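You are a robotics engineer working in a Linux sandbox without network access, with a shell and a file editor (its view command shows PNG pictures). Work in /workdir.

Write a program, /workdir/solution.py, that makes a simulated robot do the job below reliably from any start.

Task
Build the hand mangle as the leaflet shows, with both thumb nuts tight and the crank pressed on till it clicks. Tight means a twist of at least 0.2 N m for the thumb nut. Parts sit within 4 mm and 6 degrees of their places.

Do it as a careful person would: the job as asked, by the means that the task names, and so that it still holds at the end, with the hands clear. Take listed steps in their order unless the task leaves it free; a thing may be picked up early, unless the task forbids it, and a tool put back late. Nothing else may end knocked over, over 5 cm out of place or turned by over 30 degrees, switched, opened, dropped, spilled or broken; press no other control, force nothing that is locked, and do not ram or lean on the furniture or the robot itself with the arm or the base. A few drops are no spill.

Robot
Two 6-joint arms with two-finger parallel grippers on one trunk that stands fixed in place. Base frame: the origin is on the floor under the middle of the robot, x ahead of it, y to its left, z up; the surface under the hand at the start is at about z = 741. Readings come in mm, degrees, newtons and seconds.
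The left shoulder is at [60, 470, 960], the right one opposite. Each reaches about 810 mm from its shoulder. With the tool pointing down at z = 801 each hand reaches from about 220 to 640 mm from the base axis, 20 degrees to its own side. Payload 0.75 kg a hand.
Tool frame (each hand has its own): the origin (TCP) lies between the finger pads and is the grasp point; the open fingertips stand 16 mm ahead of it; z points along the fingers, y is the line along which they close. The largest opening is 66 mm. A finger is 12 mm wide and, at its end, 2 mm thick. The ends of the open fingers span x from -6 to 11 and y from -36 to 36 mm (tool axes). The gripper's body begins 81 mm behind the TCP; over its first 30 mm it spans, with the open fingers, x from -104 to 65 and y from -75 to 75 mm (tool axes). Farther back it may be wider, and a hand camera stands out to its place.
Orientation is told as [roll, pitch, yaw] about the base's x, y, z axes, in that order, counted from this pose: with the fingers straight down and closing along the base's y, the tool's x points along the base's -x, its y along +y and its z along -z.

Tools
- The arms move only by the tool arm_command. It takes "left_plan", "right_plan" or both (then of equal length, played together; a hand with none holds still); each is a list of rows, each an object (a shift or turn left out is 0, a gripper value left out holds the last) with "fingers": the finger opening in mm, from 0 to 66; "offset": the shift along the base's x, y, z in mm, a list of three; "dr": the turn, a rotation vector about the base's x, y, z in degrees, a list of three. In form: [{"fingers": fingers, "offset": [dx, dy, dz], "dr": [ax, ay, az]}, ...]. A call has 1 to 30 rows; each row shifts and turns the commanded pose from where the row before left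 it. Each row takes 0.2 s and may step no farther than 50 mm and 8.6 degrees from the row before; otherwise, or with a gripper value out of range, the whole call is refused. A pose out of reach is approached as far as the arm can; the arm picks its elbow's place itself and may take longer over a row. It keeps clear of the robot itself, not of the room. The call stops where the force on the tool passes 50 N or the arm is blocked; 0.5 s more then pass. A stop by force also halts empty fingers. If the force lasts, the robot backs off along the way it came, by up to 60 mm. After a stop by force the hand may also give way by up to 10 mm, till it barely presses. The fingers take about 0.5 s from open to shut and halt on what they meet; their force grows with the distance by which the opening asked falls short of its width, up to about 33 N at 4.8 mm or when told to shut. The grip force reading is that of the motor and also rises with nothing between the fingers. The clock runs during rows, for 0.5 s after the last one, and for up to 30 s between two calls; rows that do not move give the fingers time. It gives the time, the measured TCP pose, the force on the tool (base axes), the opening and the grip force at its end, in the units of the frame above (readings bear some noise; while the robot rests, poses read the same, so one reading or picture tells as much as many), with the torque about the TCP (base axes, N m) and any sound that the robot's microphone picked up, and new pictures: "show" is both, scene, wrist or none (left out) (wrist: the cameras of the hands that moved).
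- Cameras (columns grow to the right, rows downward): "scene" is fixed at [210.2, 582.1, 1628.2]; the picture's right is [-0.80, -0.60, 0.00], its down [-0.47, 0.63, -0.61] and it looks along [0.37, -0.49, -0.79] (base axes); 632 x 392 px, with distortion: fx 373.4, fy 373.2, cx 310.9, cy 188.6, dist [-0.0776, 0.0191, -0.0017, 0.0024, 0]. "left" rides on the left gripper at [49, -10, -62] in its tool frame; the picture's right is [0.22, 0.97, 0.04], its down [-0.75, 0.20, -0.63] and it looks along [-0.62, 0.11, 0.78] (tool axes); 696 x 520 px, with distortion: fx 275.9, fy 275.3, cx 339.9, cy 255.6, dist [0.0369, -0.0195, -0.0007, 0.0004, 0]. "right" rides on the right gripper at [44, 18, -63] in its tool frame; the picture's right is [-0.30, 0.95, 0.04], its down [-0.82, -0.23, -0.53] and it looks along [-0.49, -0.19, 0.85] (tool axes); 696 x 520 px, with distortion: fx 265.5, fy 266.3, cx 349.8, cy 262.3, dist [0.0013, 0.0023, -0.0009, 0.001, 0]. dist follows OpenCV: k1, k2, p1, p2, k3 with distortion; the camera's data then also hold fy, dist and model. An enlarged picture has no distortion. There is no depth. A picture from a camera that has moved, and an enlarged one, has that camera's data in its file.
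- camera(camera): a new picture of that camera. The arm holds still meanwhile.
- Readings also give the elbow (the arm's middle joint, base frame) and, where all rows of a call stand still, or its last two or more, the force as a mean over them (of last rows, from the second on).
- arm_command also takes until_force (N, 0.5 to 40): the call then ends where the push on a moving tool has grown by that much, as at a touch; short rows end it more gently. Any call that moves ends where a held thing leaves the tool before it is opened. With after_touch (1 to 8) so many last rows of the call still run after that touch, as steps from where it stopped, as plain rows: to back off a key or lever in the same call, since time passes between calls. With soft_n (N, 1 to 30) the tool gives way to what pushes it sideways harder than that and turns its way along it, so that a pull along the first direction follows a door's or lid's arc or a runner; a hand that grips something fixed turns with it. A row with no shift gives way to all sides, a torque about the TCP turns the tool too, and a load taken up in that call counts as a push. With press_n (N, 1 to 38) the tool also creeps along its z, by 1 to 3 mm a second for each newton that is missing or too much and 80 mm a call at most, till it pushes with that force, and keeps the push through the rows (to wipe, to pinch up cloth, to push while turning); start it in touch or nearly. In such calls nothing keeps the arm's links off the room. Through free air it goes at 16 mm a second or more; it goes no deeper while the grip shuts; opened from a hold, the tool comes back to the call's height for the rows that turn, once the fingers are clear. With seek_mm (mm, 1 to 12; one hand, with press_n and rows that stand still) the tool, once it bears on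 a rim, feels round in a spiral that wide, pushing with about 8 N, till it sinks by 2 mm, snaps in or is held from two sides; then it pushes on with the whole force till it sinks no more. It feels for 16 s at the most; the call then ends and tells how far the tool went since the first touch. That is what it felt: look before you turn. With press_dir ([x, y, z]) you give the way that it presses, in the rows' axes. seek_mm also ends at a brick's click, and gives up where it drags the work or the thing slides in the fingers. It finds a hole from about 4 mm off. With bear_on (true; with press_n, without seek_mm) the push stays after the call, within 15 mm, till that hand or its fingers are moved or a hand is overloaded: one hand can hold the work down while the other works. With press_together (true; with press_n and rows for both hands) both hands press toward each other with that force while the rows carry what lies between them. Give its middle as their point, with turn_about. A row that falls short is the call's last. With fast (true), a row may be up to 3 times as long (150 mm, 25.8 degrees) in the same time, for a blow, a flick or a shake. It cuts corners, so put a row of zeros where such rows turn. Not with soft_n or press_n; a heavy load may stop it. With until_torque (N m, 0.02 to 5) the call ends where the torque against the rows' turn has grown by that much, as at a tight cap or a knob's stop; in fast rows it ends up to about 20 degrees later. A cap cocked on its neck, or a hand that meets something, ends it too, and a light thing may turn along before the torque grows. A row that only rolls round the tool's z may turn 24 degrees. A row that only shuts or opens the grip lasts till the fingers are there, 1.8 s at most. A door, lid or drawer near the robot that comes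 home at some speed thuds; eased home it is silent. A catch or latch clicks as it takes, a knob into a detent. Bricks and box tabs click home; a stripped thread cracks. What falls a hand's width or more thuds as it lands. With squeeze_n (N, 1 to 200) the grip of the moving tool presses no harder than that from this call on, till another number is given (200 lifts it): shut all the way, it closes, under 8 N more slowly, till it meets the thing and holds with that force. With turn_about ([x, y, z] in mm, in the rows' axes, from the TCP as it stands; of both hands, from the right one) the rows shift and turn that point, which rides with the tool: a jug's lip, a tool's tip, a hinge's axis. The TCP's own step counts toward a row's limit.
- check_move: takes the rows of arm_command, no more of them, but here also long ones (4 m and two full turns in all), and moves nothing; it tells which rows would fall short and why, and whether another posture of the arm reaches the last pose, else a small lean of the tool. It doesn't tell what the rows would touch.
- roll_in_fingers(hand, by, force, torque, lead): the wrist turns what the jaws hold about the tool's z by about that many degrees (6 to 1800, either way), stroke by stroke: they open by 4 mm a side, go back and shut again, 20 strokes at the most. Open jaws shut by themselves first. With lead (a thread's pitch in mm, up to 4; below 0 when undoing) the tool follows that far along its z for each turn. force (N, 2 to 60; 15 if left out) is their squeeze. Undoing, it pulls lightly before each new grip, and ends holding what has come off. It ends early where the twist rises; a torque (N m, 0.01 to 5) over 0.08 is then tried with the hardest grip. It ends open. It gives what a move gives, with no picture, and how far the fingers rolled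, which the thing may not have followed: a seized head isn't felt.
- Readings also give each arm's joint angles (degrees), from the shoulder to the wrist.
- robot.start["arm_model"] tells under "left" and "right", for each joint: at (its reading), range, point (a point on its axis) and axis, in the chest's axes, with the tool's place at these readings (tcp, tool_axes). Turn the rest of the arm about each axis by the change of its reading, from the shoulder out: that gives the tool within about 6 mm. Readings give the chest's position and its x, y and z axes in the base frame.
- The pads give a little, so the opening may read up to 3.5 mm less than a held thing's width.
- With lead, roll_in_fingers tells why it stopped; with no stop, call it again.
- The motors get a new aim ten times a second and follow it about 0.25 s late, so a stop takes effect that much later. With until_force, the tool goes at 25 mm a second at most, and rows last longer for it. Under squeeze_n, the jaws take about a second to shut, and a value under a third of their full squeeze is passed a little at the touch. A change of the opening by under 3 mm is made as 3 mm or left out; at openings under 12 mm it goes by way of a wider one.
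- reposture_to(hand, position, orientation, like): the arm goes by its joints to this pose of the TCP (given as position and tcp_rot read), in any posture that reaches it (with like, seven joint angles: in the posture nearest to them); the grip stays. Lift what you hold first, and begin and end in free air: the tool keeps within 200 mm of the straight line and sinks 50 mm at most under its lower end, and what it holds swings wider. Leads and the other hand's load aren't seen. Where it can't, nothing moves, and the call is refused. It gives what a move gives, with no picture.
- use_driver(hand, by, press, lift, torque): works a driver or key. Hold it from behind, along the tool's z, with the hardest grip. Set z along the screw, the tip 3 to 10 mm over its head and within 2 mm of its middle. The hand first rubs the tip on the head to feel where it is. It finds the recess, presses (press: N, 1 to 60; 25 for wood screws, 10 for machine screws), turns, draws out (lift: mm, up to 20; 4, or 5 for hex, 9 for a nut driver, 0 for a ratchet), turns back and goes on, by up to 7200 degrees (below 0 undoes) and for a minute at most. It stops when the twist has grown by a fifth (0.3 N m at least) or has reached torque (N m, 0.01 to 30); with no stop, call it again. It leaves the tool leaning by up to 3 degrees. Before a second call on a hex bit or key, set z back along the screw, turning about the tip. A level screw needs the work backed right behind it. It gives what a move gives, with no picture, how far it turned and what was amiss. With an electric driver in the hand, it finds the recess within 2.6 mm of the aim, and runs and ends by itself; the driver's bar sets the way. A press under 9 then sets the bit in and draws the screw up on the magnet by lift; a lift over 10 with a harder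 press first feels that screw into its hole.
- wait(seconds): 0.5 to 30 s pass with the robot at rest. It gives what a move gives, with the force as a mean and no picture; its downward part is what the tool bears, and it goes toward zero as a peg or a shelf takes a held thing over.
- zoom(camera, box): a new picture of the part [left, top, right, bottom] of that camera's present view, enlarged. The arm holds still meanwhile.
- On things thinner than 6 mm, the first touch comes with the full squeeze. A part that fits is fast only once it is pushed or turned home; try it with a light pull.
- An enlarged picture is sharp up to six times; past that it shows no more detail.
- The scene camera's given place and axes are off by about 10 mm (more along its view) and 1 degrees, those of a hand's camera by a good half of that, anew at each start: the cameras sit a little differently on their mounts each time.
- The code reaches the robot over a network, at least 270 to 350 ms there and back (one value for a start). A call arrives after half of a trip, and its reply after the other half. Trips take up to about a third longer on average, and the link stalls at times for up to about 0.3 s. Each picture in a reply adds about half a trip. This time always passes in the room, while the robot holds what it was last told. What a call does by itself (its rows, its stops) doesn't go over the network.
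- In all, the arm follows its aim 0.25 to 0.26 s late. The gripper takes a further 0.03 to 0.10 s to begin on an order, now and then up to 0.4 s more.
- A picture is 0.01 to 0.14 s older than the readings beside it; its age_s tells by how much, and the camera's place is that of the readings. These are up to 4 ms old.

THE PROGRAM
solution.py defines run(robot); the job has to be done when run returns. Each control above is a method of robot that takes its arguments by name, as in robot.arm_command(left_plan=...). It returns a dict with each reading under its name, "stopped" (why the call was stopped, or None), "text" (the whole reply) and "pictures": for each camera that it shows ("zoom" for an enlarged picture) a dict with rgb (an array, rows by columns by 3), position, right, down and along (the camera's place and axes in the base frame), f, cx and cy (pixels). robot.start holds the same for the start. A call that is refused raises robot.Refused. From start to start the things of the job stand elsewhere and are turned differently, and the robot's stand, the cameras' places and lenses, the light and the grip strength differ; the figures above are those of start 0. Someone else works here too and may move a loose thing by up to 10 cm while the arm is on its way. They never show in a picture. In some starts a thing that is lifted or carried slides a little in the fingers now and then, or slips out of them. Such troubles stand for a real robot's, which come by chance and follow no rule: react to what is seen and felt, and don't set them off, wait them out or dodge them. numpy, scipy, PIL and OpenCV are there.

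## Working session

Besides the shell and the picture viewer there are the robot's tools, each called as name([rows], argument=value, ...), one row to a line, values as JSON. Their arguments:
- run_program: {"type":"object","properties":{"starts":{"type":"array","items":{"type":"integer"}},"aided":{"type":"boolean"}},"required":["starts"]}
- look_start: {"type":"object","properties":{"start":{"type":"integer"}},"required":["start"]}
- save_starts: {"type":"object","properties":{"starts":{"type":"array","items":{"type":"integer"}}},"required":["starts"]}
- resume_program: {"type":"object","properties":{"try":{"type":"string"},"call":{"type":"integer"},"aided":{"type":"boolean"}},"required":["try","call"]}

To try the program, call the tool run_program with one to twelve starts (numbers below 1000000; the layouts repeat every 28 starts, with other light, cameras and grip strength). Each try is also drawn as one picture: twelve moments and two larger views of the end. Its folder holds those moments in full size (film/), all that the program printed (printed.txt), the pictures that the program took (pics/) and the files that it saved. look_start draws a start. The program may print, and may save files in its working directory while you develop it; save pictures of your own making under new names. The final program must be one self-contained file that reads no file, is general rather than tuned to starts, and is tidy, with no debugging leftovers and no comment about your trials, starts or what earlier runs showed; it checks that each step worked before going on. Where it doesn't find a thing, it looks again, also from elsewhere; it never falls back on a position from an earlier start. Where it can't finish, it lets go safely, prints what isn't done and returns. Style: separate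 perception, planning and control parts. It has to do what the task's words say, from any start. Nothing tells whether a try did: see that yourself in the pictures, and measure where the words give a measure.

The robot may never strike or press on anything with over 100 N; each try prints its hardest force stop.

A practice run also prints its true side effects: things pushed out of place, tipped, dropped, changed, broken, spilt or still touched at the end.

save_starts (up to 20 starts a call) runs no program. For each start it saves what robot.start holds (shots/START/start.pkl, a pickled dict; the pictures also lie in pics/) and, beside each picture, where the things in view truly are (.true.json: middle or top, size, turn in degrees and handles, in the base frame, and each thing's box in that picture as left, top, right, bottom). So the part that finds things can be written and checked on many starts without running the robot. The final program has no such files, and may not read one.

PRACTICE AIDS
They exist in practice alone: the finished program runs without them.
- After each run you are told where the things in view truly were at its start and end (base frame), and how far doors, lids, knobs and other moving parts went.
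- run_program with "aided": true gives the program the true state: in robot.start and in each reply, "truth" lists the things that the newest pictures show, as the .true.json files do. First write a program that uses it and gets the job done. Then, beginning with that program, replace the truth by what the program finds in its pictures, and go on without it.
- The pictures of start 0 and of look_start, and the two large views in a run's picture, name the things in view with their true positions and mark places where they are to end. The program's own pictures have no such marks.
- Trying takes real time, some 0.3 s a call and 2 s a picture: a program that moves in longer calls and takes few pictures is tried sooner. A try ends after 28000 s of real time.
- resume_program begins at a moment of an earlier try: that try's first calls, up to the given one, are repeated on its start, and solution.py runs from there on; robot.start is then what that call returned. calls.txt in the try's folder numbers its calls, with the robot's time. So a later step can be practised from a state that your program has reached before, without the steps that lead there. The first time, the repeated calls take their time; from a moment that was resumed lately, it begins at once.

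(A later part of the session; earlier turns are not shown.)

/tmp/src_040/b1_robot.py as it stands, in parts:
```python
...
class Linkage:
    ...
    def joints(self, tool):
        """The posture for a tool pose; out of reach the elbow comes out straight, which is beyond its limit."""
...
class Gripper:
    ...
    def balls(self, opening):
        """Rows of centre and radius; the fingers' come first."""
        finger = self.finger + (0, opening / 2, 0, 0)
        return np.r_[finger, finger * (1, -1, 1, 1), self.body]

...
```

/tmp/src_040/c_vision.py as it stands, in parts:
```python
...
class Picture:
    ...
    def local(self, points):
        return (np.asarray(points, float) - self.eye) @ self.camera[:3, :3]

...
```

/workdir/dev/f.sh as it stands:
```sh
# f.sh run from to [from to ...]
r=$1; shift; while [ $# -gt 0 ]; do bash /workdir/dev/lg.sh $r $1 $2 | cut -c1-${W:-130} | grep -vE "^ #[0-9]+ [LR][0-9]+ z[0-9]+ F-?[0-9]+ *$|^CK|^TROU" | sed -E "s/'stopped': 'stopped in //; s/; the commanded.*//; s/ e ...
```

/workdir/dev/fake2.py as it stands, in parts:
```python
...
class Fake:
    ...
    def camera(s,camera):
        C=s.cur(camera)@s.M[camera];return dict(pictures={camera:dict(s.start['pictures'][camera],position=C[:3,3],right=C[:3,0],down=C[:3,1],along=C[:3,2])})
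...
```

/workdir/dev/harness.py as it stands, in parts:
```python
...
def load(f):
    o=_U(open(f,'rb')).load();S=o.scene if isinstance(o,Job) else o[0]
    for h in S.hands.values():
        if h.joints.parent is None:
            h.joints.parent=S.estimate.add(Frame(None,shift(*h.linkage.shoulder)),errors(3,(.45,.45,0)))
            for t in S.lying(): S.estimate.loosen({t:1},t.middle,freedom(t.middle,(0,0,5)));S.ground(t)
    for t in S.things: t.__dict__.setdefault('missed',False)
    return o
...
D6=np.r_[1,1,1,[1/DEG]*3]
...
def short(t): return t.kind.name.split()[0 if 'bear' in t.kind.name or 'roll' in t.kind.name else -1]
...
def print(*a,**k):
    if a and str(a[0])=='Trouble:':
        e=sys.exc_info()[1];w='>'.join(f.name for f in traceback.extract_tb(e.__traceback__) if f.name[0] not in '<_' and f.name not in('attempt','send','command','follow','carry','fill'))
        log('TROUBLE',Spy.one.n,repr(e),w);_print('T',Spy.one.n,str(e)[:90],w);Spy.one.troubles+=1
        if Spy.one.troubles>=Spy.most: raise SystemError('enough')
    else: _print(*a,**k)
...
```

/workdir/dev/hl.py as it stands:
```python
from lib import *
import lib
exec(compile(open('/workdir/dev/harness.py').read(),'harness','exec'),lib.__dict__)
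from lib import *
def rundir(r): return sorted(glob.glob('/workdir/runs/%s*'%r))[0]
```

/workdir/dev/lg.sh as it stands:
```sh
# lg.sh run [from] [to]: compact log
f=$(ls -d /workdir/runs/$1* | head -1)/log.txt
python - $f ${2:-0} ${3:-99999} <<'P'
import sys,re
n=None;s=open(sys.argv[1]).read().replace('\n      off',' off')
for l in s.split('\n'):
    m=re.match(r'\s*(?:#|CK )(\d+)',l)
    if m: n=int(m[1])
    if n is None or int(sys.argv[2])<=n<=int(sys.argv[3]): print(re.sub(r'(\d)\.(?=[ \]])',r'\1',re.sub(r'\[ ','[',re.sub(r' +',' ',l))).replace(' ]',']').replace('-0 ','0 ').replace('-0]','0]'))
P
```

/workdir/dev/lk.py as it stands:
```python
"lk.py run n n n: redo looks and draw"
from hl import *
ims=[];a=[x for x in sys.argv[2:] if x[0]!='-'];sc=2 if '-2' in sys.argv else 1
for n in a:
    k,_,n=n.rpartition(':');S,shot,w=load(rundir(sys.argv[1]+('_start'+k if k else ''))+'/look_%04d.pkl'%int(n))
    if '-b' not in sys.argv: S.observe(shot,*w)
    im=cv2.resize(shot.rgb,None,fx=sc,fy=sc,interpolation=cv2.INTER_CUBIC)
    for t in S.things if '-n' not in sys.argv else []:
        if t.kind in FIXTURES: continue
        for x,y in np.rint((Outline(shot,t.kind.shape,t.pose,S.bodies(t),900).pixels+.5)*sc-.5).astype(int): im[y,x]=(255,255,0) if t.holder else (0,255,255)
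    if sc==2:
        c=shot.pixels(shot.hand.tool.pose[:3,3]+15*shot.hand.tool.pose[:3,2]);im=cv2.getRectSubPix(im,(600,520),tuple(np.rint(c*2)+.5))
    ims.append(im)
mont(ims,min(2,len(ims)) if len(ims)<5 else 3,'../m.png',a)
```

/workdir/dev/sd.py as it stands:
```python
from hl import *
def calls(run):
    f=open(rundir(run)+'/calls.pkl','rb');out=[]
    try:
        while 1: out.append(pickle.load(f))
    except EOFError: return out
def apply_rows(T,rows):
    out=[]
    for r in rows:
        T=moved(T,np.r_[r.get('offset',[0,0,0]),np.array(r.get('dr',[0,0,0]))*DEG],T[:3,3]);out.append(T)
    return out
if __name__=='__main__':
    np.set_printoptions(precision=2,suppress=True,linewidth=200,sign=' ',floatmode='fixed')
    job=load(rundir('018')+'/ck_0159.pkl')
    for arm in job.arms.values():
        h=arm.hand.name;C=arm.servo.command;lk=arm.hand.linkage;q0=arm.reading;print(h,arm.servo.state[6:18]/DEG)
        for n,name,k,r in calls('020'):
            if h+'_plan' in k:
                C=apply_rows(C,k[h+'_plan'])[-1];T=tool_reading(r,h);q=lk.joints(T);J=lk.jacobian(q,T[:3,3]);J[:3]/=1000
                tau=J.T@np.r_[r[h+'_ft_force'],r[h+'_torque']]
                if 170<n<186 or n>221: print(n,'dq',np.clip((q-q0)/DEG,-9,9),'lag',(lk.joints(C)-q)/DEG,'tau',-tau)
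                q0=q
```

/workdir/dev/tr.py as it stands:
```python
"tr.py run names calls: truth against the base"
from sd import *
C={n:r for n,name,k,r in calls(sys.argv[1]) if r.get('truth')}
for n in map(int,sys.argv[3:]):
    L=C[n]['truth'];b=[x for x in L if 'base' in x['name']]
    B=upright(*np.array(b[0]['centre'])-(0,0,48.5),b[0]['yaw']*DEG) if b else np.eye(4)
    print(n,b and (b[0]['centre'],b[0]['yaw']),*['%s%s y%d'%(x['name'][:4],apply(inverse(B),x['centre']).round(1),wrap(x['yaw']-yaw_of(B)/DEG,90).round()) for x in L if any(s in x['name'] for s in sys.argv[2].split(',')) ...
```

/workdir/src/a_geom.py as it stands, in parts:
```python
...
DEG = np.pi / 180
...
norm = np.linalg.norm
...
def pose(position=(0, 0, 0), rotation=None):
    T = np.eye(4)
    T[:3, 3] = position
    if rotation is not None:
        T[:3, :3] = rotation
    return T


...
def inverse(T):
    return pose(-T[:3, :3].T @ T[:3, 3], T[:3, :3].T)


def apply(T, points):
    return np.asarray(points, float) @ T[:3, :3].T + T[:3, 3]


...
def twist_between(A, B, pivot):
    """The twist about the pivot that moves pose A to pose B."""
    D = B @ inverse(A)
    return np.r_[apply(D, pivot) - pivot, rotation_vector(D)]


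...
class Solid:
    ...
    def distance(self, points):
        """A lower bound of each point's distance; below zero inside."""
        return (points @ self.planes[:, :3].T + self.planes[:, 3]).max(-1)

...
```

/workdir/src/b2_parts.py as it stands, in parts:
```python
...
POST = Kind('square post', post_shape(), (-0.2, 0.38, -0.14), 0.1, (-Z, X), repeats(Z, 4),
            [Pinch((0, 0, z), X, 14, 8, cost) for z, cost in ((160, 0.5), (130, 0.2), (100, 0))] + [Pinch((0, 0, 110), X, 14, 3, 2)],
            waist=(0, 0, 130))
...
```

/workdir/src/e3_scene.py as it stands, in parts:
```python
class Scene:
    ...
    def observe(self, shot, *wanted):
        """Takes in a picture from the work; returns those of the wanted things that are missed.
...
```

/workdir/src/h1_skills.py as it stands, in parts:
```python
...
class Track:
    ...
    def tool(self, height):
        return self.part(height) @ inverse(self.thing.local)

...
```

```bash
cd /workdir/dev; W=175 bash f.sh 042_start6 944 972 | sed -E "s/'press_dir[^]]*\]//"; python - <<'E'
from sd import *
for s in (3,4,6,8):
    for i,(n,name,k,r) in enumerate(calls('042_start%d'%s)):
        if k.get('seek_mm'): print(s,n,k['press_n'],r.get('the right tool went since the first touch'),str(r['stopped'])[30:75],r['left_ft_force'])
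        if s==6 and 972<n<983 and 'right_ft_force' in r: print(n,r['right_position'],r['right_ft_force'],r['left_ft_force'])
E
python tr.py 042_start6 long,crank 952 961 972 980 986; python lk.py 042 6:972 6:980 >/dev/null
```

```text
 #944 crank* 68>73/296 d0.5,1.9 | long 63/114 d0.8,0.6 | short 80/21 | red 69/203 d2.2,1.2 | black 88/54 | beech 84/125 d1.0,1.1
 #946 crank* 70>75/286 d0.2,0.9 | red 92/88 | black 89/41 | beech 97/23
 #947 L1 z1104 F0 w0.0 
 #949 base 73/335 | long 69/231 | short 60/149 d1.6,0.2 | pan 58/210 d1.4,1.1 | red 79/127 d1.8,0.9 | beech 87/137 d0.6,1.1 | black 15/24
 #950 L12 z771 F25 off -3.5,-1.9,5.7
 #951 L20 z772 F37 {'press_n': 18.41786800938985, , 'bear_on': True} 
 #952 crank* 72>75/287 d0.3,1.3 | red 86/118 d2.0,0.2 | black 92/54 | beech 97/30
 #953 R5 z844 F3 offR 0.4,-1.2,0.3
 #954 crank* 71>73/285 d0.2,0.9 | short 80/43 | red 91/119 | black 89/86
 miss 1.5 h 5.0 0.9,-0.0,0.5 r0.9
 #955 R5 z843 F2 offR 0.6,0.4,-0.6
 #956 crank* 73/286 | short 78/48 | red 92/120 | black 84/100
 miss 0.8 h 3.3 0.4,-0.2,-0.4
 #957 R2 z842 F5 off 1.9,-7.3,-0.6 r1.2
 #958 R2 z843 F-1 {'press_n': 12, 'seek_mm': 4, } {row 2 (right hand): it s
 #959 crank* 72>74/285 d0.6,1.6 | short 83/26 d1.6,0.1 | red 90/97 | black 77/103
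 #960 R7 z844 F2 offR -0.0,0.2,1.4
 #961 crank* 74>75/285 | short 73/48 | red 89/117 | black 83/126
 miss 2.4 h 3.7 -1.1,0.3,2.1
 #962 R5 z843 F2 offR -0.2,0.5,-0.2
 #963 crank* 76/284 | short 78/48 | red 89/120 | black 84/113
 miss 0.4 h 3.3 -0.3,0.1,-0.1
 #964 R2 z842 F6 off 1.2,-6.0,-0.7 r1.2
 #965 R2 z840 F0 {'press_n': 16, 'seek_mm': 4, } {'the right tool went since the first touch': [-1
 #966 crank* 72>73/288 d0.5,1.4 | short 76/42 d2.1,0.1 | red 83/124 | black 81/130
 #967 R7 z845 F-2 offR -8.7,12.7,1.7 r2.2
 #968 crank* 75>76/284 d0.7,1.4 | short 71/44 | red 86/130 d1.0,0.2 | black 67/216 | spring 60/45
 miss 9.4 h -9.0 -8.0,0.9,1.6 r2.3
 #969 R7 z845 F0 offR -7.5,10.9,1.7 r1.8
 #970 crank* 73>74/283 d0.5,1.2 | short 68/47 | red 87/134 | black 70/214 | spring 60/33
 miss 8.6 h -7.2 -8.0,1.0,1.8 r1.4
 #971 R5 z845 F0 offR -7.0,11.7,1.8 r2.1
 #972 crank* 73>74/286 | short 72/46 | red 90/134 | black 67/192 | spring 59/34
 miss 8.3 h -7.5 -8.0,0.6,1.9 r1.7

3 908 12 [0.5, 9.0, -0.1]  it sank and bears again, or is held from two [-4.8, 3.3, 25.9]
3 916 16 [5.4, 3.8, -0.6]  it sank and bears again, or is held from two [-5.8, 3.8, 25.4]
4 1112 12 [1.2, 3.6, 0.3]  it sank and bears again, or is held from two [-5.7, 4.1, 27.7]
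6 958 12 [5.0, 3.9, 0.2]  it sank and bears again, or is held from two [-14.0, 13.4, 35.9]
6 965 16 [-1.7, 2.6, -2.1]  [-11.7, 10.0, 35.3]
973 [427.3, -123.7, 844.2] [-7.0, -17.0, 4.4] [-13.0, 10.8, 34.6]
974 [431.4, -122.1, 844.0] [-13.0, -24.0, 7.1] [-9.4, 7.7, 31.4]
975 [431.5, -121.6, 844.0] [-9.7, -22.0, 5.5] [-3.9, 1.4, 27.4]
976 [427.2, -109.7, 845.1] [-3.7, -10.4, 1.1] [3.7, -4.1, -6.6]
977 [427.0, -109.6, 845.2] [0.2, -8.3, -7.8] [3.6, -4.4, -5.5]
978 [425.4, -106.4, 847.7] [-1.4, -8.1, -6.0] [3.9, -4.3, -5.1]
979 [373.5, -102.4, 859.0] [7.3, 3.5, -12.6] [3.1, -4.4, -5.5]
981 [373.0, -102.1, 858.9] [6.4, 2.6, -11.6] [0.2, -0.5, -3.8]
982 [380.6, -128.4, 893.2] [-1.3, 2.8, 0.3] [0.4, 0.7, -0.2]
8 1214 12 [0.4, 5.4, 0.5]  it sank and bears again, or is held from two [-4.4, 7.5, 25.9]
8 1224 16 [-4.5, 4.6, -0.3]  [-3.7, 6.0, 25.7]
8 1233 21 [4.0, 2.5, 0.4]  it sank and bears again, or is held from two [-4.9, 7.0, 25.8]
952 ([436.0, 32.0, 789.0], -96.0) long[14.5  5.5 77.5] y0
961 ([436.0, 32.0, 789.0], -96.0) long[10.4  6.1 77.5] y0
972 ([437.0, 32.0, 789.0], -96.0) long[11.6  4.2 78.5] y0
980 ([430.0, 46.0, 789.0], -95.0) long[10.7  3.9 78.5] y5
986 ([422.0, 46.0, 789.0], -98.0) long[12.2  6.8 78.5] y0
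```

View /workdir/m.png

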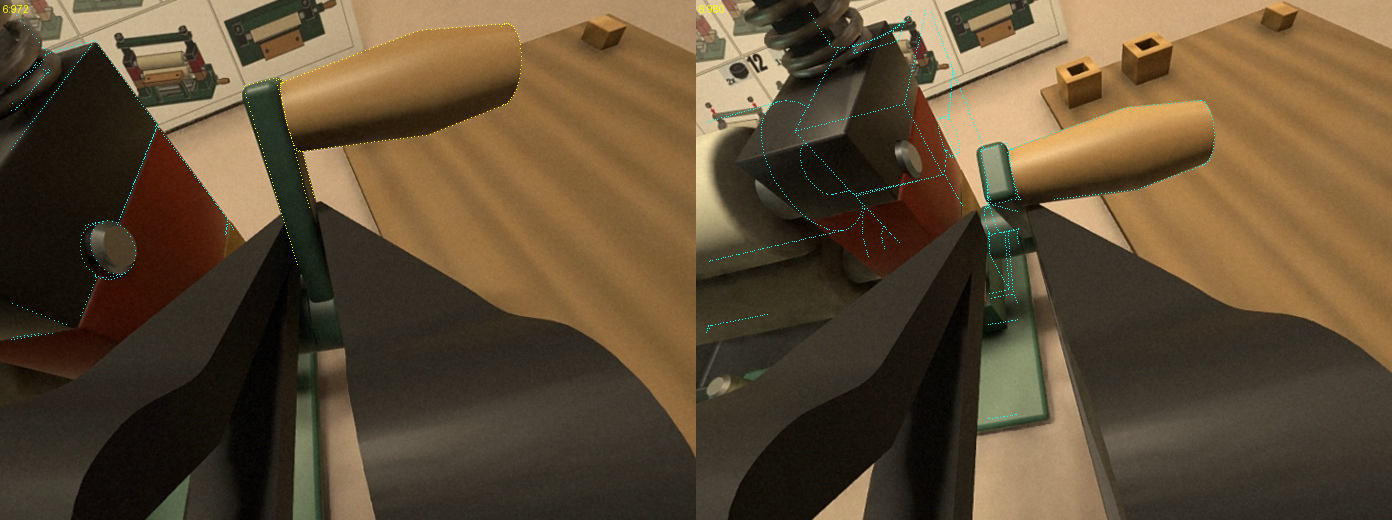

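```bash
cd /workdir/dev; W=130 bash f.sh 042_start8 116 140 838 846 | grep -v "^ miss"; grep -A400 "^PUT pan.*seat" ../runs/042_start8/log.txt | grep -E "arrived|^PUT pan" | uniq | cut -c1-80 | tr -s ' '| sed 's/arrived//' | head -24 | tr '\n' ';'; grep SWING ../runs/042_start[368]/log.txt | cut -d/ -f3- | sed 's/log.txt:SWING right//' | tr '\n' ';'; python tr.py 042_start8 pan 130 139 160 300
```

```text
 #116 L1 z761 F3 w2.1 
 #117 L4 z790 F-7 off 0.6,0.2,-3.5
 #118 pan* 90/483 d2.0,2.8 | bar 80/484
PUT pan left pinch (74.3, 0, 12) skew [0 0] lean 11/2 from [591.2 72.9 784.1] to [373.2 -88.5 743.6] seat t266
 #120 base 78/367 | pan* 90/361
 #122 base 78>77/395 d0.8,0.2 | pan* 89/364
 #124 base 79>78/474 | pan* 89/365
 #125 L6 z770 F3 offR 2.5,-0.9,0.0
 #126 base 78/467 | pan* 88/361
 #127 L5 z768 F2 offR 0.1,2.1,-2.4
 #128 base 79/465 | pan* 85/362
 #129 L5 z771 F2 offR -0.8,-1.8,1.0
 #130 base 78/469 | pan* 88/363
 #131 L2 z765 F10 off 0.3,-1.3,6.3
 #132 base 78/463 | pan* 87/364
 arrived False h 4.5 [0.8 0.5 4.5 0.3 0 0]
 #133 L6 z769 F1 offR 1.5,0.6,-0.8
 #134 base 78/464 | pan* 86/361
 #135 L5 z768 F2 offR -0.2,1.0,-1.2
 #136 base 79/463 | pan* 85/363
 #137 L2 z766 F11 off 1.8,-0.2,9.2
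 #138 base 78/462 | pan* 87/367
 arrived False h 4.8 [-0.3 1.8 4.8 0.2 -0.1 -0.3]
 #139 L7 z771 F1 offR 0.8,-1.3,1.3
 #140 base 78/472 | pan* 89/365

 #838 L2 z930 F5 off 1.8,-1.7,8.9 r0.7
 #839 base 70/117 | bar* 89/369 | short 92/71
 arrived False h 13.6 [1.7 2.6 13.6 0.5 -0.3 0]
 arrived False h 13.6 [1.7 2.6 13.6 0.5 -0.3 0]
 #840 L5 z969 F-5 off 1.2,-1.1,-1.3
 #841 base 69/97 | bar* 91/362
PUT bar left pinch (0, 0, 7) skew [0 0] lean 38/39 from [412.5 -96.7 955.4] to [408.9 -93.3 903] seat t1395
 #842 base 70>71/96 | bar* 91/361
 #844 bar* 93/366 | post 81/85 d2.9,0.3 | spring 73/30
 #845 L2 z930 F-4 {row 2 (left hand): the force on the tool passed its limit at 50 N (the readings are from
 #846 base 76/110 | bar* 90/365 d0.1,1.7 | short 67/80 d1.4,0.8 | black 82/70 d2.6,0.6

PUT pan left pinch (74.3, 0, 12) skew [0. 0.] lean 11/2 from [591.2 72.9 784.1];  False h 4.5 [ 0.8 0.5 4.5 0.3 0. -0. ];  False h 4.8 [-0.3 1.8 4.8 0.2 -0.1 -0.3];  False h 4.8 [-0.1 -0.1 4.8 -0. 0.1 -0.5];  False h 5.2 [ 1.1 2.2 5.2 0.5 -0.3 0.1];  False h 5.9 [ 2.1 1.3 6. 0.3 -0.7 -0.8];  False h 5.3 [ 1.3 1.5 5.3 0.5 -0.3 -0.2];PUT pan left pinch (74.3, 0, 12) skew [0. 0.] lean 2/3 from [372.5 -87.4 760.8] ;  False h 4.8 [-0.1 1.2 4.8 0.6 -0.1 -0.3];  False h 5.6 [ 1.8 1.2 5.6 0.7 -0.8 -0.7];  False h 12.4 [ 0.3 2.9 12.5 2. -2.3 0.1];  False h 12.2 [ 4. 4.3 12.3 0.7 -0.8 0.4];  False h 10.0 [ 0.8 3.2 10. 0.5 -0.6 -0.3];  False h 9.4 [ 1.1 2.3 9.5 0.8 -0.5 -0.1];PUT pan left pinch (74.3, 0, 12) skew [0. 0.] lean 0/1 from [373.7 -88.5 758.4] ;  False h 10.3 [ 4.1 2.4 10.4 1. -0.7 -0.2];  False h 8.2 [-0.3 3.1 8.2 0.8 0. -0.2];  False h 8.9 [ 2.7 0.4 8.9 0.6 -0.5 -0.6];  False h 7.9 [ 1.7 3.9 8. 0.8 -0.5 0.2];  False h 8.1 [ 1. 2.8 8.2 0.8 -0.3 -0.2];  False h 8.7 [ 2.7 2.5 8.8 1. -0.7 -0.3];PUT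 pan left pinch (74.3, 0, 12) skew [0. 0.] lean 8/4 from [687.7 379.2 765. ] ;  True h 0.4 [ 0.5 1.1 0.4 0.1 -0.2 0. ];  False h 33.1 [-1.8 1.1 33.1 0. 0.9 -0.2];042_start3/ (47, 0, -57.5) 174 by -131;042_start3/ (47, 0, -57.5) 37 by -37;042_start6/ (47, 0, -57.5) -144 by 100;042_start6/ (47, 0, -57.5) 163 by -89;042_start6/ (47, 0, -57.5) 9 by -9;042_start8/ (47, 0, -57.5) -177 by 104;042_start8/ (47, 0, -57.5) 174 by -87;042_start8/ (47, 0, -57.5) 81 by -68;042_start8/ (47, 0, -57.5) 71 by -56;042_start8/ (47, 0, -57.5) 61 by -49;042_start8/ (47, 0, -57.5) 13 by -13;042_start8/ (47, 0, -57.5) -5 by 5;130 ([366.0, -89.0, 779.0], -96.0) drip[ 2.6  4.3 29.5] y0
139 ([366.0, -89.0, 779.0], -96.0) drip[ 2.1  8.3 30.5] y1
160 ([366.0, -89.0, 779.0], -96.0) drip[ 5.3  6.6 25.5] y0
300 ([368.0, -92.0, 779.0], -97.0) drip[-504.3  258.5   44.5] y-8
```

```bash
cd /workdir/dev; cat > cl.py <<'E'
"cl.py run from to: raw calls"
from sd import *
for n,name,k,r in calls(sys.argv[1]):
    if int(sys.argv[2])<=n<=int(sys.argv[3]) and name=='arm_command':
        for h in('left','right'):
            if h+'_plan' in k: print(n,h[0],len(k[h+'_plan']),np.sum([x.get('offset',[0,0,0]) for x in k[h+'_plan']],0).round(),np.round(r[h+'_position']),np.round(r[h+'_ft_force']),np.round(r[h+'_joint angles']) if '-j' in sys.argv else '',r['text'][:300] if r['stopped'] and '-t' in sys.argv else '')
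E
python cl.py 042_start8 840 848 -j -t; python lk.py 042 8:844 8:846 >/dev/null; W=100 bash f.sh 042_start8 575 612 | grep -E "arrived|PUT|seated" | uniq | tr '\n' ';'
```

```text
840 l 5 [ 1. -1. 54.] [412. -89. 969.] [-12.  13.  -5.] [ 50.  51.   0.  34.  29.  69. 128.] 
843 l 2 [38. 24.  1.] [456. -61. 969.] [-11.  11.  -4.] [ 45.  55.   0.  28.  31.  73. 126.] 
845 l 2 [-42. -24.  16.] [423. -80. 930.] [-11.  11.  -4.] [ 49.  53.   0.  37.  30.  67. 126.] time_s: 1400.7
left_position: [423.4, -80.0, 930.3]
left_tcp_rot: [1.3, 36.5, 84.0]
left_ft_force: [-10.6, 11.3, -4.3]
left_torque: [-0.09, -0.06, 0.09]
left_gripper_width: 27.5
left_grasp_force: 31.8
left_joint angles: [48.7, 53.1, 0.0, 37.2, 29.5, 66.9, 126.0]
left_elbow: [242.1, 263.1, 1093.1]
ri
847 l 18 [-147.  583.  138.] [ 280.  498. 1083.] [ 5.  1. -1.] [ -7. -27.   0. 111.   0.  94. -11.] 
848 r 1 [0 0 0] [ 276. -499. 1100.] [-0.  0.  0.] [ -7. -26.   0. 107.  -1.  99.  -6.] 
 arrived False h 17.9 [-0.8 -1.3 17.8 0.3 0.1 -1.9]; arrived False h 18.4 [-0.6 0.9 18.4 -0.1 0.2 -0.2]; arrived False h 17.2 [0.5 0.1 17.2 0.1 0.1 -1.1]; arrived False h 17.0 [-2.5 0.2 17 0 0.4 -1];PUT red right pinch (0, -36, 34) skew [0 0] lean 25/25 from [396.3 -214.8 956.7] to [384 -392 736.4]; arrived True h -0.2 [4.1 0 -0.1 -0.2 -0.3 0.3];
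```

View /workdir/m.png

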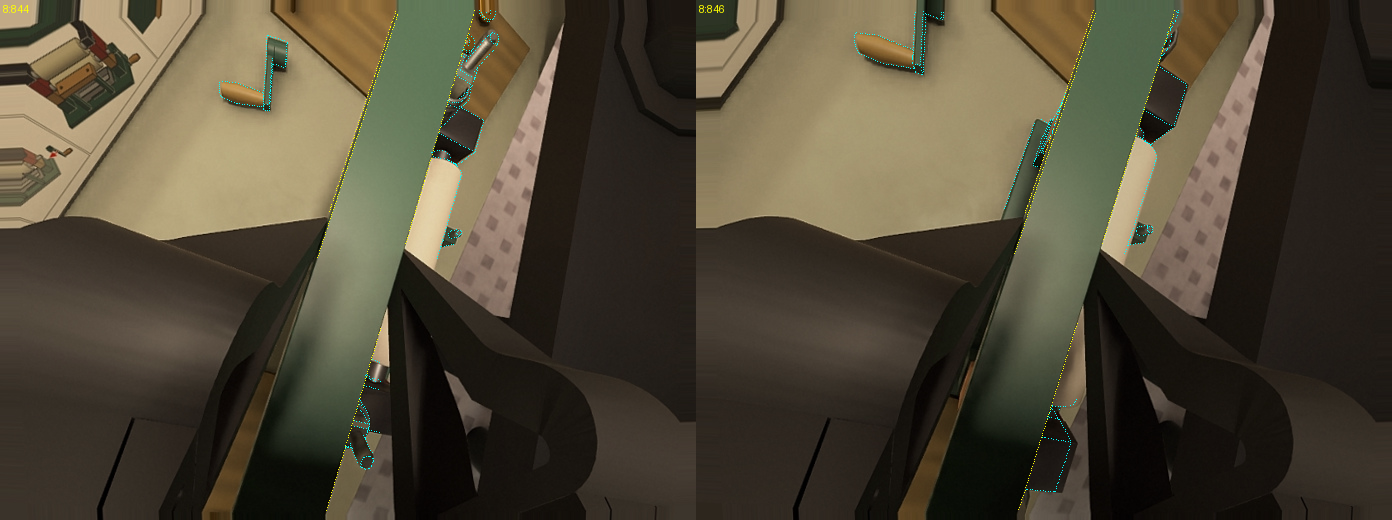

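```bash
cd /workdir/dev; grep -nE "^(PUT|PICK) red" ../runs/042_start8/log.txt | cut -c1-75 | tr -s ' '| tail -7; W=120 bash f.sh 042_start8 572 584 | grep -v "^ miss"; python - <<'E'
from hl import *
import glob
for f in sorted(glob.glob(rundir('042_start8')+'/look_058*.pkl'))[-2:]:
    S,shot,w=load(f);S.observe(shot,*w);H=shot.hand;b=H.gripper.balls(H.opening);c=apply(H.tool.pose,b[:,:3])
    g=[(round(float((s.distance(c)-b[:,3]).min()),1),short(t),b[(s.distance(c)-b[:,3]).argmin()]) for t in S.things if not t.holder for s in t.solids];print(f[-8:],sorted(g,key=lambda x:x[0])[:1],H.joints.reading/DEG)
print(f)
E
python lk.py 042 8:$(ls ../runs/042_start8/look_058* | tail -1 | grep -oE "[0-9]{3}\.pkl" | cut -c1-3) >/dev/null
```

```text
793:PICK red right pinch (0, -36, 34) skew [0. 0.] lean 30/30 from [ 617.3 
806:PUT red right pinch (0, -36, 34) skew [0. 0.] lean 30/30 from [ 616.3 -
846:PICK red right pinch (0, -36, 34) skew [0. 0.] lean 7/7 from [ 450.4 -4
859:PUT red right pinch (0, -36, 34) skew [0. 0.] lean 7/7 from [ 453.1 -42
970:PUT red right pinch (0, -36, 34) skew [0. 0.] lean 25/25 from [ 396.3 -
982:PICK red right pinch (0, -36, 34) skew [0. 0.] lean 22/22 from [ 394.2 
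994:PUT red right pinch (0, -36, 34) skew [0. 0.] lean 23/23 from [ 393. -
 #572 R3 z938 F15 off -0.5,1.4,5.0
 #573 R3 z934 F29 off -1.8,2.6,15.9 r0.9
 #574 base 66/328 d0.9,0.2 | red* 80/331 d1.0,2.2 | post 47/27 | long 81/178
 arrived False h 84.7 [-1.8 -5.9 84.5 2.5 0.7 -0.4]
 #575 R8 z942 F2 offR 0.7,-0.1,-0.1
 #576 base 70/301 | red* 82/327
 #577 R2 z930 F2 off -0.4,1.0,-0.2
 #578 R3 z916 F3 off -0.4,0.7,0.7
 #579 R3 z895 F2 off -1.1,0.7,0.3
 #580 R5 z868 F8 off -0.2,0.9,3.3
 #581 R3 z868 F40 off 0.1,1.2,21.3 r1.4
 #582 base 74/317 d1.2,0.3 | red* 84/268 | post 82/243 | long 94/177
 arrived False h 17.9 [-0.8 -1.3 17.8 0.3 0.1 -1.9]
 #583 R9 z874 F2 offR 0.1,0.2,-0.5
 #584 base 76/315 | red* 82/271 | post 81/257 d1.3,0.3 | long 94/163 | beech 76/27

  #0 base 74/322 | red* 82/268  | post 83/243 | long 93/166
0586.pkl [(6.8, 'post', array([ 16.9,  -9. , -93. ,  15. ]))] [32.6 30.5 87.4 15.5 83.3 32.4]
  #0 base 77/320 | red* 82/264  | post 77/256 | long 92/166
0588.pkl [(8.0, 'post', array([ -6.5, -21.1, -10. ,   5.1]))] [32.8 30.1 86.8 15.2 84.5 32.8]
/workdir/runs/042_start8/look_0588.pkl
```

View /workdir/m.png

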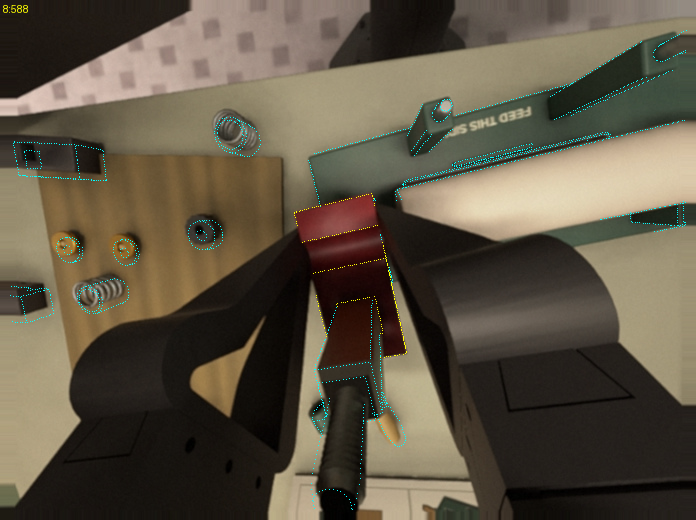

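```bash
cd /workdir/dev; sed -n '/^class Gripper/,/^def leaning/p' ../src/b1_robot.py | grep -v '^$' | head -48; python - <<'E'
from hl import *
for n in (582,586):
    S,shot,w=load(rundir('042_start8')+'/look_%04d.pkl'%n);S.observe(shot,*w);H=shot.hand
    p=min((t for t in S.things if t.kind is POST),key=lambda t:norm(t.middle-H.tool.pose[:3,3]));T=inverse(H.tool.pose)@p.pose;print(apply(T,(0,0,195)),T[:3,2],H.camera.local[:3,3],H.pinch.point,twist_between(inverse(H.grip),H.held.local,np.zeros(3))*D6)
E
```

```text
class Gripper:
    """The hand's bulk in its tool frame: balls for clearance, solids for what it hides from a camera."""
    def __init__(self, camera):
        self.lens = camera[:3, 3]
        eye = self.lens - 9 * camera[:3, 2]
        body = [(*eye, 17), (eye[0] + 2, 0.7 * eye[1], -88, 14), (35, 0.3 * eye[1], -95, 15)]
        body += [(x, y, -93, 15) for y in np.arange(-63, 64, 18) for x in np.array([-1, 1]) * (19 - abs(y) / 4.2)]
        body += [(x, y, -118, 22) for x in (-40, -65, -90) for y in (-8, 8)]
        body += [(0, 0, z, 34) for z in range(-125, -216, -30)]
        self.body = np.array(body, float)
        finger = []
        for depth in (1.2, 4.5, 8.5, 13, 19, 26, 35, 46, 59, 73, 87):
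            low, high, inner, outer = self._section(depth)
            radius = (outer - inner) / 2
            count = int(np.ceil((high - low - 2 * radius) / max(1.3 * radius, 3.5))) + 1
            finger += [(x, inner + radius, FINGERTIP - depth, radius)
                       for x in np.linspace(low + 0.8 * radius, high - 0.8 * radius, count)]
        self.finger = np.array(finger)
    @staticmethod
    def _section(depth):
        """A finger's extent in x, and its inner and outer face, at some depth behind its tip."""
        depth = min(depth, 70)
        return -2.5 - 0.31 * depth, 9 + 0.33 * depth, 0.05 * depth, 2.2 + 0.36 * depth
    def balls(self, opening):
        """Rows of centre and radius; the fingers' come first."""
        finger = self.finger + (0, opening / 2, 0, 0)
        return np.r_[finger, finger * (1, -1, 1, 1), self.body]
    def fingers(self, opening, margin):
        solids = []
        for side in (-1, 1):
            points = []
            for depth in (-margin, 70, 97):
                low, high, inner, outer = self._section(depth)
                points += [(x, side * (y + opening / 2), FINGERTIP - depth)
                           for x in (low - margin, high + margin) for y in (inner - margin / 2, outer + margin)]
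            solids.append(Solid(points))
        return solids
    @staticmethod
    def outline(opening):
        """The edges of the fingers that the hand's camera sees against the room."""
        edge = np.array([(12.7, 12.4, -24), (7.7, 2.3, 0), (7.7, 0, 0), (-2, 0, 0), (-18.1, 4.4, -45)]) + (0, opening / 2, FINGERTIP)
        return Shape().path(edge).path(edge * (1, -1, 1))
    def solids(self, opening):
        boxes = [((-30, -77, -106), (30, 77, -80)), ((-110, -25, -138), (0, 25, -98)),
                 ((-35, -35, -230), (35, 35, -100)), (self.lens - (12, 18, 36), self.lens + (24, 18, 8))]
        return self.fingers(opening, 2.0) + [Solid(corners(*box)) for box in boxes]
def leaning(x, y, z, bearing, tilt, roll=0):
  #0 base 73/317 d1.2,0.3 | red* 83/268  | post 81/243 | long 94/177
[  6.7   0.1 -74.3] [ 0.4  0.  -0.9] [ 54.3  17.1 -76.9] (0, -36, 34) [  9.1  -0.   -0.3   1.  -33.9   1.6]
  #0 base 74/322 | red* 82/268  | post 83/243 | long 93/166
[  6.3   0.3 -73.7] [ 0.4  0.  -0.9] [ 54.4  17.1 -76.9] (0, -36, 34) [  9.   -0.   -0.3   1.1 -33.2   1.6]
```

```bash
cd /workdir; wc -l src/*.py; df -h /workdir | tail -1; cat src/g1_servo.py src/g2_arm.py
```

```text
   256 src/a_geom.py
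   148 src/b1_robot.py
   297 src/b2_parts.py
   260 src/c_vision.py
   118 src/d_estimate.py
   177 src/e2_hand.py
   332 src/e3_scene.py
   108 src/e_detect.py
   153 src/f1_plan.py
   281 src/f2_plan.py
    97 src/f3_route.py
    86 src/g1_servo.py
   131 src/g2_arm.py
   344 src/h1_skills.py
    67 src/h2_fasten.py
   205 src/i_job.py
  3060 total
/dev/vda        252G  5.2G   76G   7% /
# =============================================================================
# Control: moving the arms
# =============================================================================

class Servo:
    """Learns how far the soft joints trail their command, and commands them so that they end where they should.

    A joint trails by its sag under the arm's and the load's weight, by its play against the way it last moved, and by
    a rest that holds till it turns back. A Kalman filter tracks these, and the error of the command as it is counted here.
    """

    GIVE = np.array([1.3, 0.44, 0.35, 3.0, 1.2, 3.0]) * DEG
    SCATTER = np.array([0.07, 0.16, 0.16, 0.08, 0.1, 0.08]) * DEG
    REST = np.arange(18, 24)

    def __init__(self, linkage, q):
        self.linkage = linkage
        sag, play = [0, 0.16, 0.16, 0.75, 0.45, 2.0], [0.11, 0.58, 0.42, 0.17, 0.2, 0.16]
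        self.state = np.r_[np.zeros(6), sag, play, np.zeros(7)] * DEG
        self.covariance = np.diag((0.25 * self.state) ** 2)
        self.heading = np.zeros(6)
        self.command, self.mass = None, 0.0
        self.restart(q)

    def _terms(self, q):
        """The matrix that turns the state into each joint's lag."""
        own, load = self.linkage.weights(q)
        friction = np.r_[1, 0.5 + 0.115 * abs(own[1] + self.state[-1] * load[1]), 1, 1, 1, 1]
        return np.c_[np.zeros((6, 6)), np.diag(own), -np.diag(friction * self.heading), np.eye(6), self.GIVE * load]

    def _forget(self, index, doubts):
        self.covariance[index, :] = self.covariance[:, index] = 0
        self.covariance[index, index] = np.square(doubts)

    def _fade(self, keep):
        self.state[self.REST] *= keep
        self.covariance[self.REST] *= keep[:, None]
        self.covariance[:, self.REST] *= keep
        self.covariance[self.REST, self.REST] += (1 - keep ** 2) * self.SCATTER ** 2

    def restart(self, q):
        """Works the commanded pose out anew from a posture, after a call that has changed it by itself."""
        self.command = self.linkage.tool(q - self._terms(q) @ self.state)
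        self._forget(np.arange(6), errors(5, 0.8))

    def carry(self, mass):
        self.state[-1] = self.mass = mass
        self._forget([-1], 0.3 * mass)

    @property
    def aim(self):
        """The posture in which the arm would rest in free air."""
        q = self.linkage.joints(self.command)
        return q + self._terms(q + self._terms(q) @ self.state) @ self.state

    def rows(self, postures):
        """The rows of an arm command that lead from the aim through these postures."""
        rows, before = [], self.aim
        for q in postures:
            turned = ((q - before) * self.heading <= 0) & (np.abs(q - before) > 0.06 * DEG)
            self.heading = np.where(turned, np.sign(q - before), self.heading)
            q = np.where((q - before) * self.heading > 0, q, before)
            self._fade(~turned * np.exp(-norm(q - before) / (25 * DEG)))
            command = self.linkage.tool(q - self._terms(q) @ self.state)
            step = twist_between(self.command, command, self.command[:3, 3])
            pieces = int(max(norm(step[:3]) / 49.5, norm(step[3:]) / (8.5 * DEG))) + 1
            rows += pieces * [{'offset': (step[:3] / pieces).tolist(), 'dr': (step[3:] / pieces / DEG).tolist()}]
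            self.covariance[:3, :3] += np.eye(3) * (0.012 + 0.002 * norm(step[:3]))
            self.covariance[3:6, 3:6] += np.eye(3) * (0.03 * DEG) ** 2
            self.command, before = command, q
        return rows

    def learn(self, q):
        """Takes in the posture at which a move through free air has ended; an unlikely one counts for less."""
        to_joints = np.linalg.solve(self.linkage.jacobian(q, self.command[:3, 3]),
                                    block_diag(np.eye(3), self.command[:3, :3]))
        terms = np.c_[to_joints, self._terms(q)[:, 6:]]
        noise = to_joints * errors(0.33, 0.12)
        spread = terms @ self.covariance @ terms.T + noise @ noise.T
        surprise = wrap(q - self.aim)
        spread *= max(1, surprise @ np.linalg.solve(spread, surprise) / 20) ** 2
        gain = np.linalg.solve(spread, terms @ self.covariance).T
        self.state += gain @ surprise
        self.covariance -= gain @ spread @ gain.T
        self.command = shift(*self.state[:3]) @ self.command @ pose(rotation=rotation_matrix(self.state[3:6]))
        self.state[:6] = 0
class Arm:
    """Moves one hand, and keeps the scene told of it."""

    ROWS = 30

    def __init__(self, robot, scene, hand, pair):
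        self.robot, self.scene, self.hand, self.pair = robot, scene, hand, pair
        self.reading = hand.joints.reading
        self.servo = Servo(hand.linkage, self.reading)
        self.home = leaning(280, np.sign(hand.linkage.shoulder[1]) * 500, 1100, 0, 0)
        self.reply = self.shot = None
        self.clicked = self.shut = False

    @property
    def other(self):
        return next(arm for arm in self.pair if arm is not self)

    def take_in(self, reply, anew):
        hand = self.hand
        self.reply, self.reading = reply, hand.linkage.joints(tool_reading(reply, hand.name))
        hand.opening = reply[hand.name + '_gripper_width']
        hand.follow(self.reading)
        self.clicked |= any(sound in str(reply.get('heard')) for sound in ('snap', 'click'))
        if anew:
            self.servo.restart(self.reading)

    def command(self, plans, **until):
        """Plays plans; returns True if they were ended early, which is a trouble unless a condition for it is given."""
        try:
            reply = self.robot.arm_command(**plans, **until)
        except self.robot.Refused as refusal:
            raise Trouble(f'a move is refused: {refusal}') from refusal
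        for arm in self.pair:
            arm.take_in(reply, reply['stopped'] or 'press_n' in until)
        if reply['stopped'] and (not until or 'limit' in reply['stopped']):
            raise Lost(reply['stopped'])
        if self.hand.emptied:
            raise Lost(f'the {self.hand.held.kind.name} has slipped out of the fingers')
        return bool(reply['stopped'])

    def send(self, rows, **until):
        return any(self.command({self.hand.name + '_plan': rows[first:first + self.ROWS]}, **until) for first in range(0, len(rows), self.ROWS))

    @property
    def aim(self):
        """The pose in which the tool would rest in free air."""
        return self.hand.tool_at(self.servo.aim)

    def line(self, tools, pace):
        """Postures that lead straight from pose to pose, by about pace mm each."""
        path = [self.aim]
        for tool in tools:
            start = path[-1]
            twist = twist_between(start, tool, start[:3, 3])
            count = int(max(norm(twist[:3]), 150 * norm(twist[3:])) / pace) + 1
            path += [blend(start, tool, (step + 1) / count) for step in range(count)]
        postures = self.hand.posture(np.array(path))
        slack = Linkage.slack(postures)
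        if slack.min() < min(slack[0] - 0.1, -0.1):
            raise Trouble(f'a pose is out of reach of the {self.hand.name} arm')
        return postures[1:]

    def follow(self, postures):
        """Goes through these postures; with a load too heavy for the shoulder to lift, the hand tilts a little instead."""
        linkage, q, postures = self.hand.linkage, self.servo.aim, np.array(postures)
        if linkage.burden(q, self.servo.mass) > 0.95:
            axes, _, tool = linkage.chain(q)
            tilt = np.linalg.solve(linkage.jacobian(q, tool[:3, 3]), np.r_[0, 0, 0, axes[1]])
            lowest = np.maximum.accumulate(np.maximum(postures[:, 1], q[1]))
            postures += np.outer(lowest - postures[:, 1], tilt / tilt[1])
        self.send(self.servo.rows(postures))

    def push(self, *tools, pace=7):
        """Aims at these poses in turn, though the hand may be in touch with something."""
        self.follow(self.line(tools, pace))

    def glide(self, *tools, pace=15):
        """Goes straight through free air."""
        self.push(*tools, pace=pace)
        self.servo.learn(self.reading)

    def run_up(self, tool, onward):
        """Comes to a pose with each joint already moving as it will onward, so that its play is taken up."""
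        *postures, last = self.line([shift(*-4 * onward) @ tool], 8)
        end = self.hand.posture(tool)
        back = last - 0.35 * DEG * np.sign(end - last)
        self.follow([*postures, back, *np.linspace(back, end, 4)])
        self.servo.learn(self.reading)

    def travel(self, tool, short_by=0):
        """Goes to a pose by a free route, or till it is within some distance of it."""
        route = plan_route(self.scene, self.hand, self.servo.aim, self.hand.posture(tool))
        far = np.flatnonzero(norm((self.hand.tool_at(route) - tool)[:, :3, 3], axis=1) >= short_by)
        if len(far):
            self.send(self.servo.rows(route[:far[-1] + 1]))
            self.servo.learn(self.reading)

    def park(self):
        if norm((self.hand.tool.pose - self.home)[:3, 3]) > 30:
            self.travel(self.home)

    def relax(self):
        """Stops pressing on whatever the hand touches."""
        self.send(self.servo.rows([self.reading]))

    def seek(self, direction, force):
        """Feels for a hole with the held part, and pushes it in."""
        self.send([{}, {}], press_n=force, seek_mm=4, press_dir=direction.tolist())

    def bear(self, force):
        """Keeps pressing with this force, by a command that goes the way in which the soft joints yield to it."""
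        lever = self.hand.linkage.jacobian(self.reading, self.hand.tool.pose[:3, 3])[:3]
        way = unit(lever @ (Servo.GIVE * (force @ lever)))
        self.send(20 * [{}], press_n=float(force @ way), press_dir=way.tolist(), bear_on=True)

    def fingers(self, opening):
        self.shut = not opening
        if abs(opening - self.hand.opening) > 2:
            self.send([{'fingers': opening}])

    def snap(self):
        name = self.hand.name
        self.shot = Shot(self.hand, self.robot.camera(camera=name)['pictures'][name])
        self.reading = self.shot.reading
        self.hand.follow(self.reading)
        return self.shot

    def look(self, *wanted):
        """Takes a picture into the scene, and makes sure that these things are where they should be."""
        for thing in self.scene.observe(self.snap(), *wanted):
            raise Lost(f"the {self.hand.name} camera doesn't show the {thing.kind.name} in its place")
```

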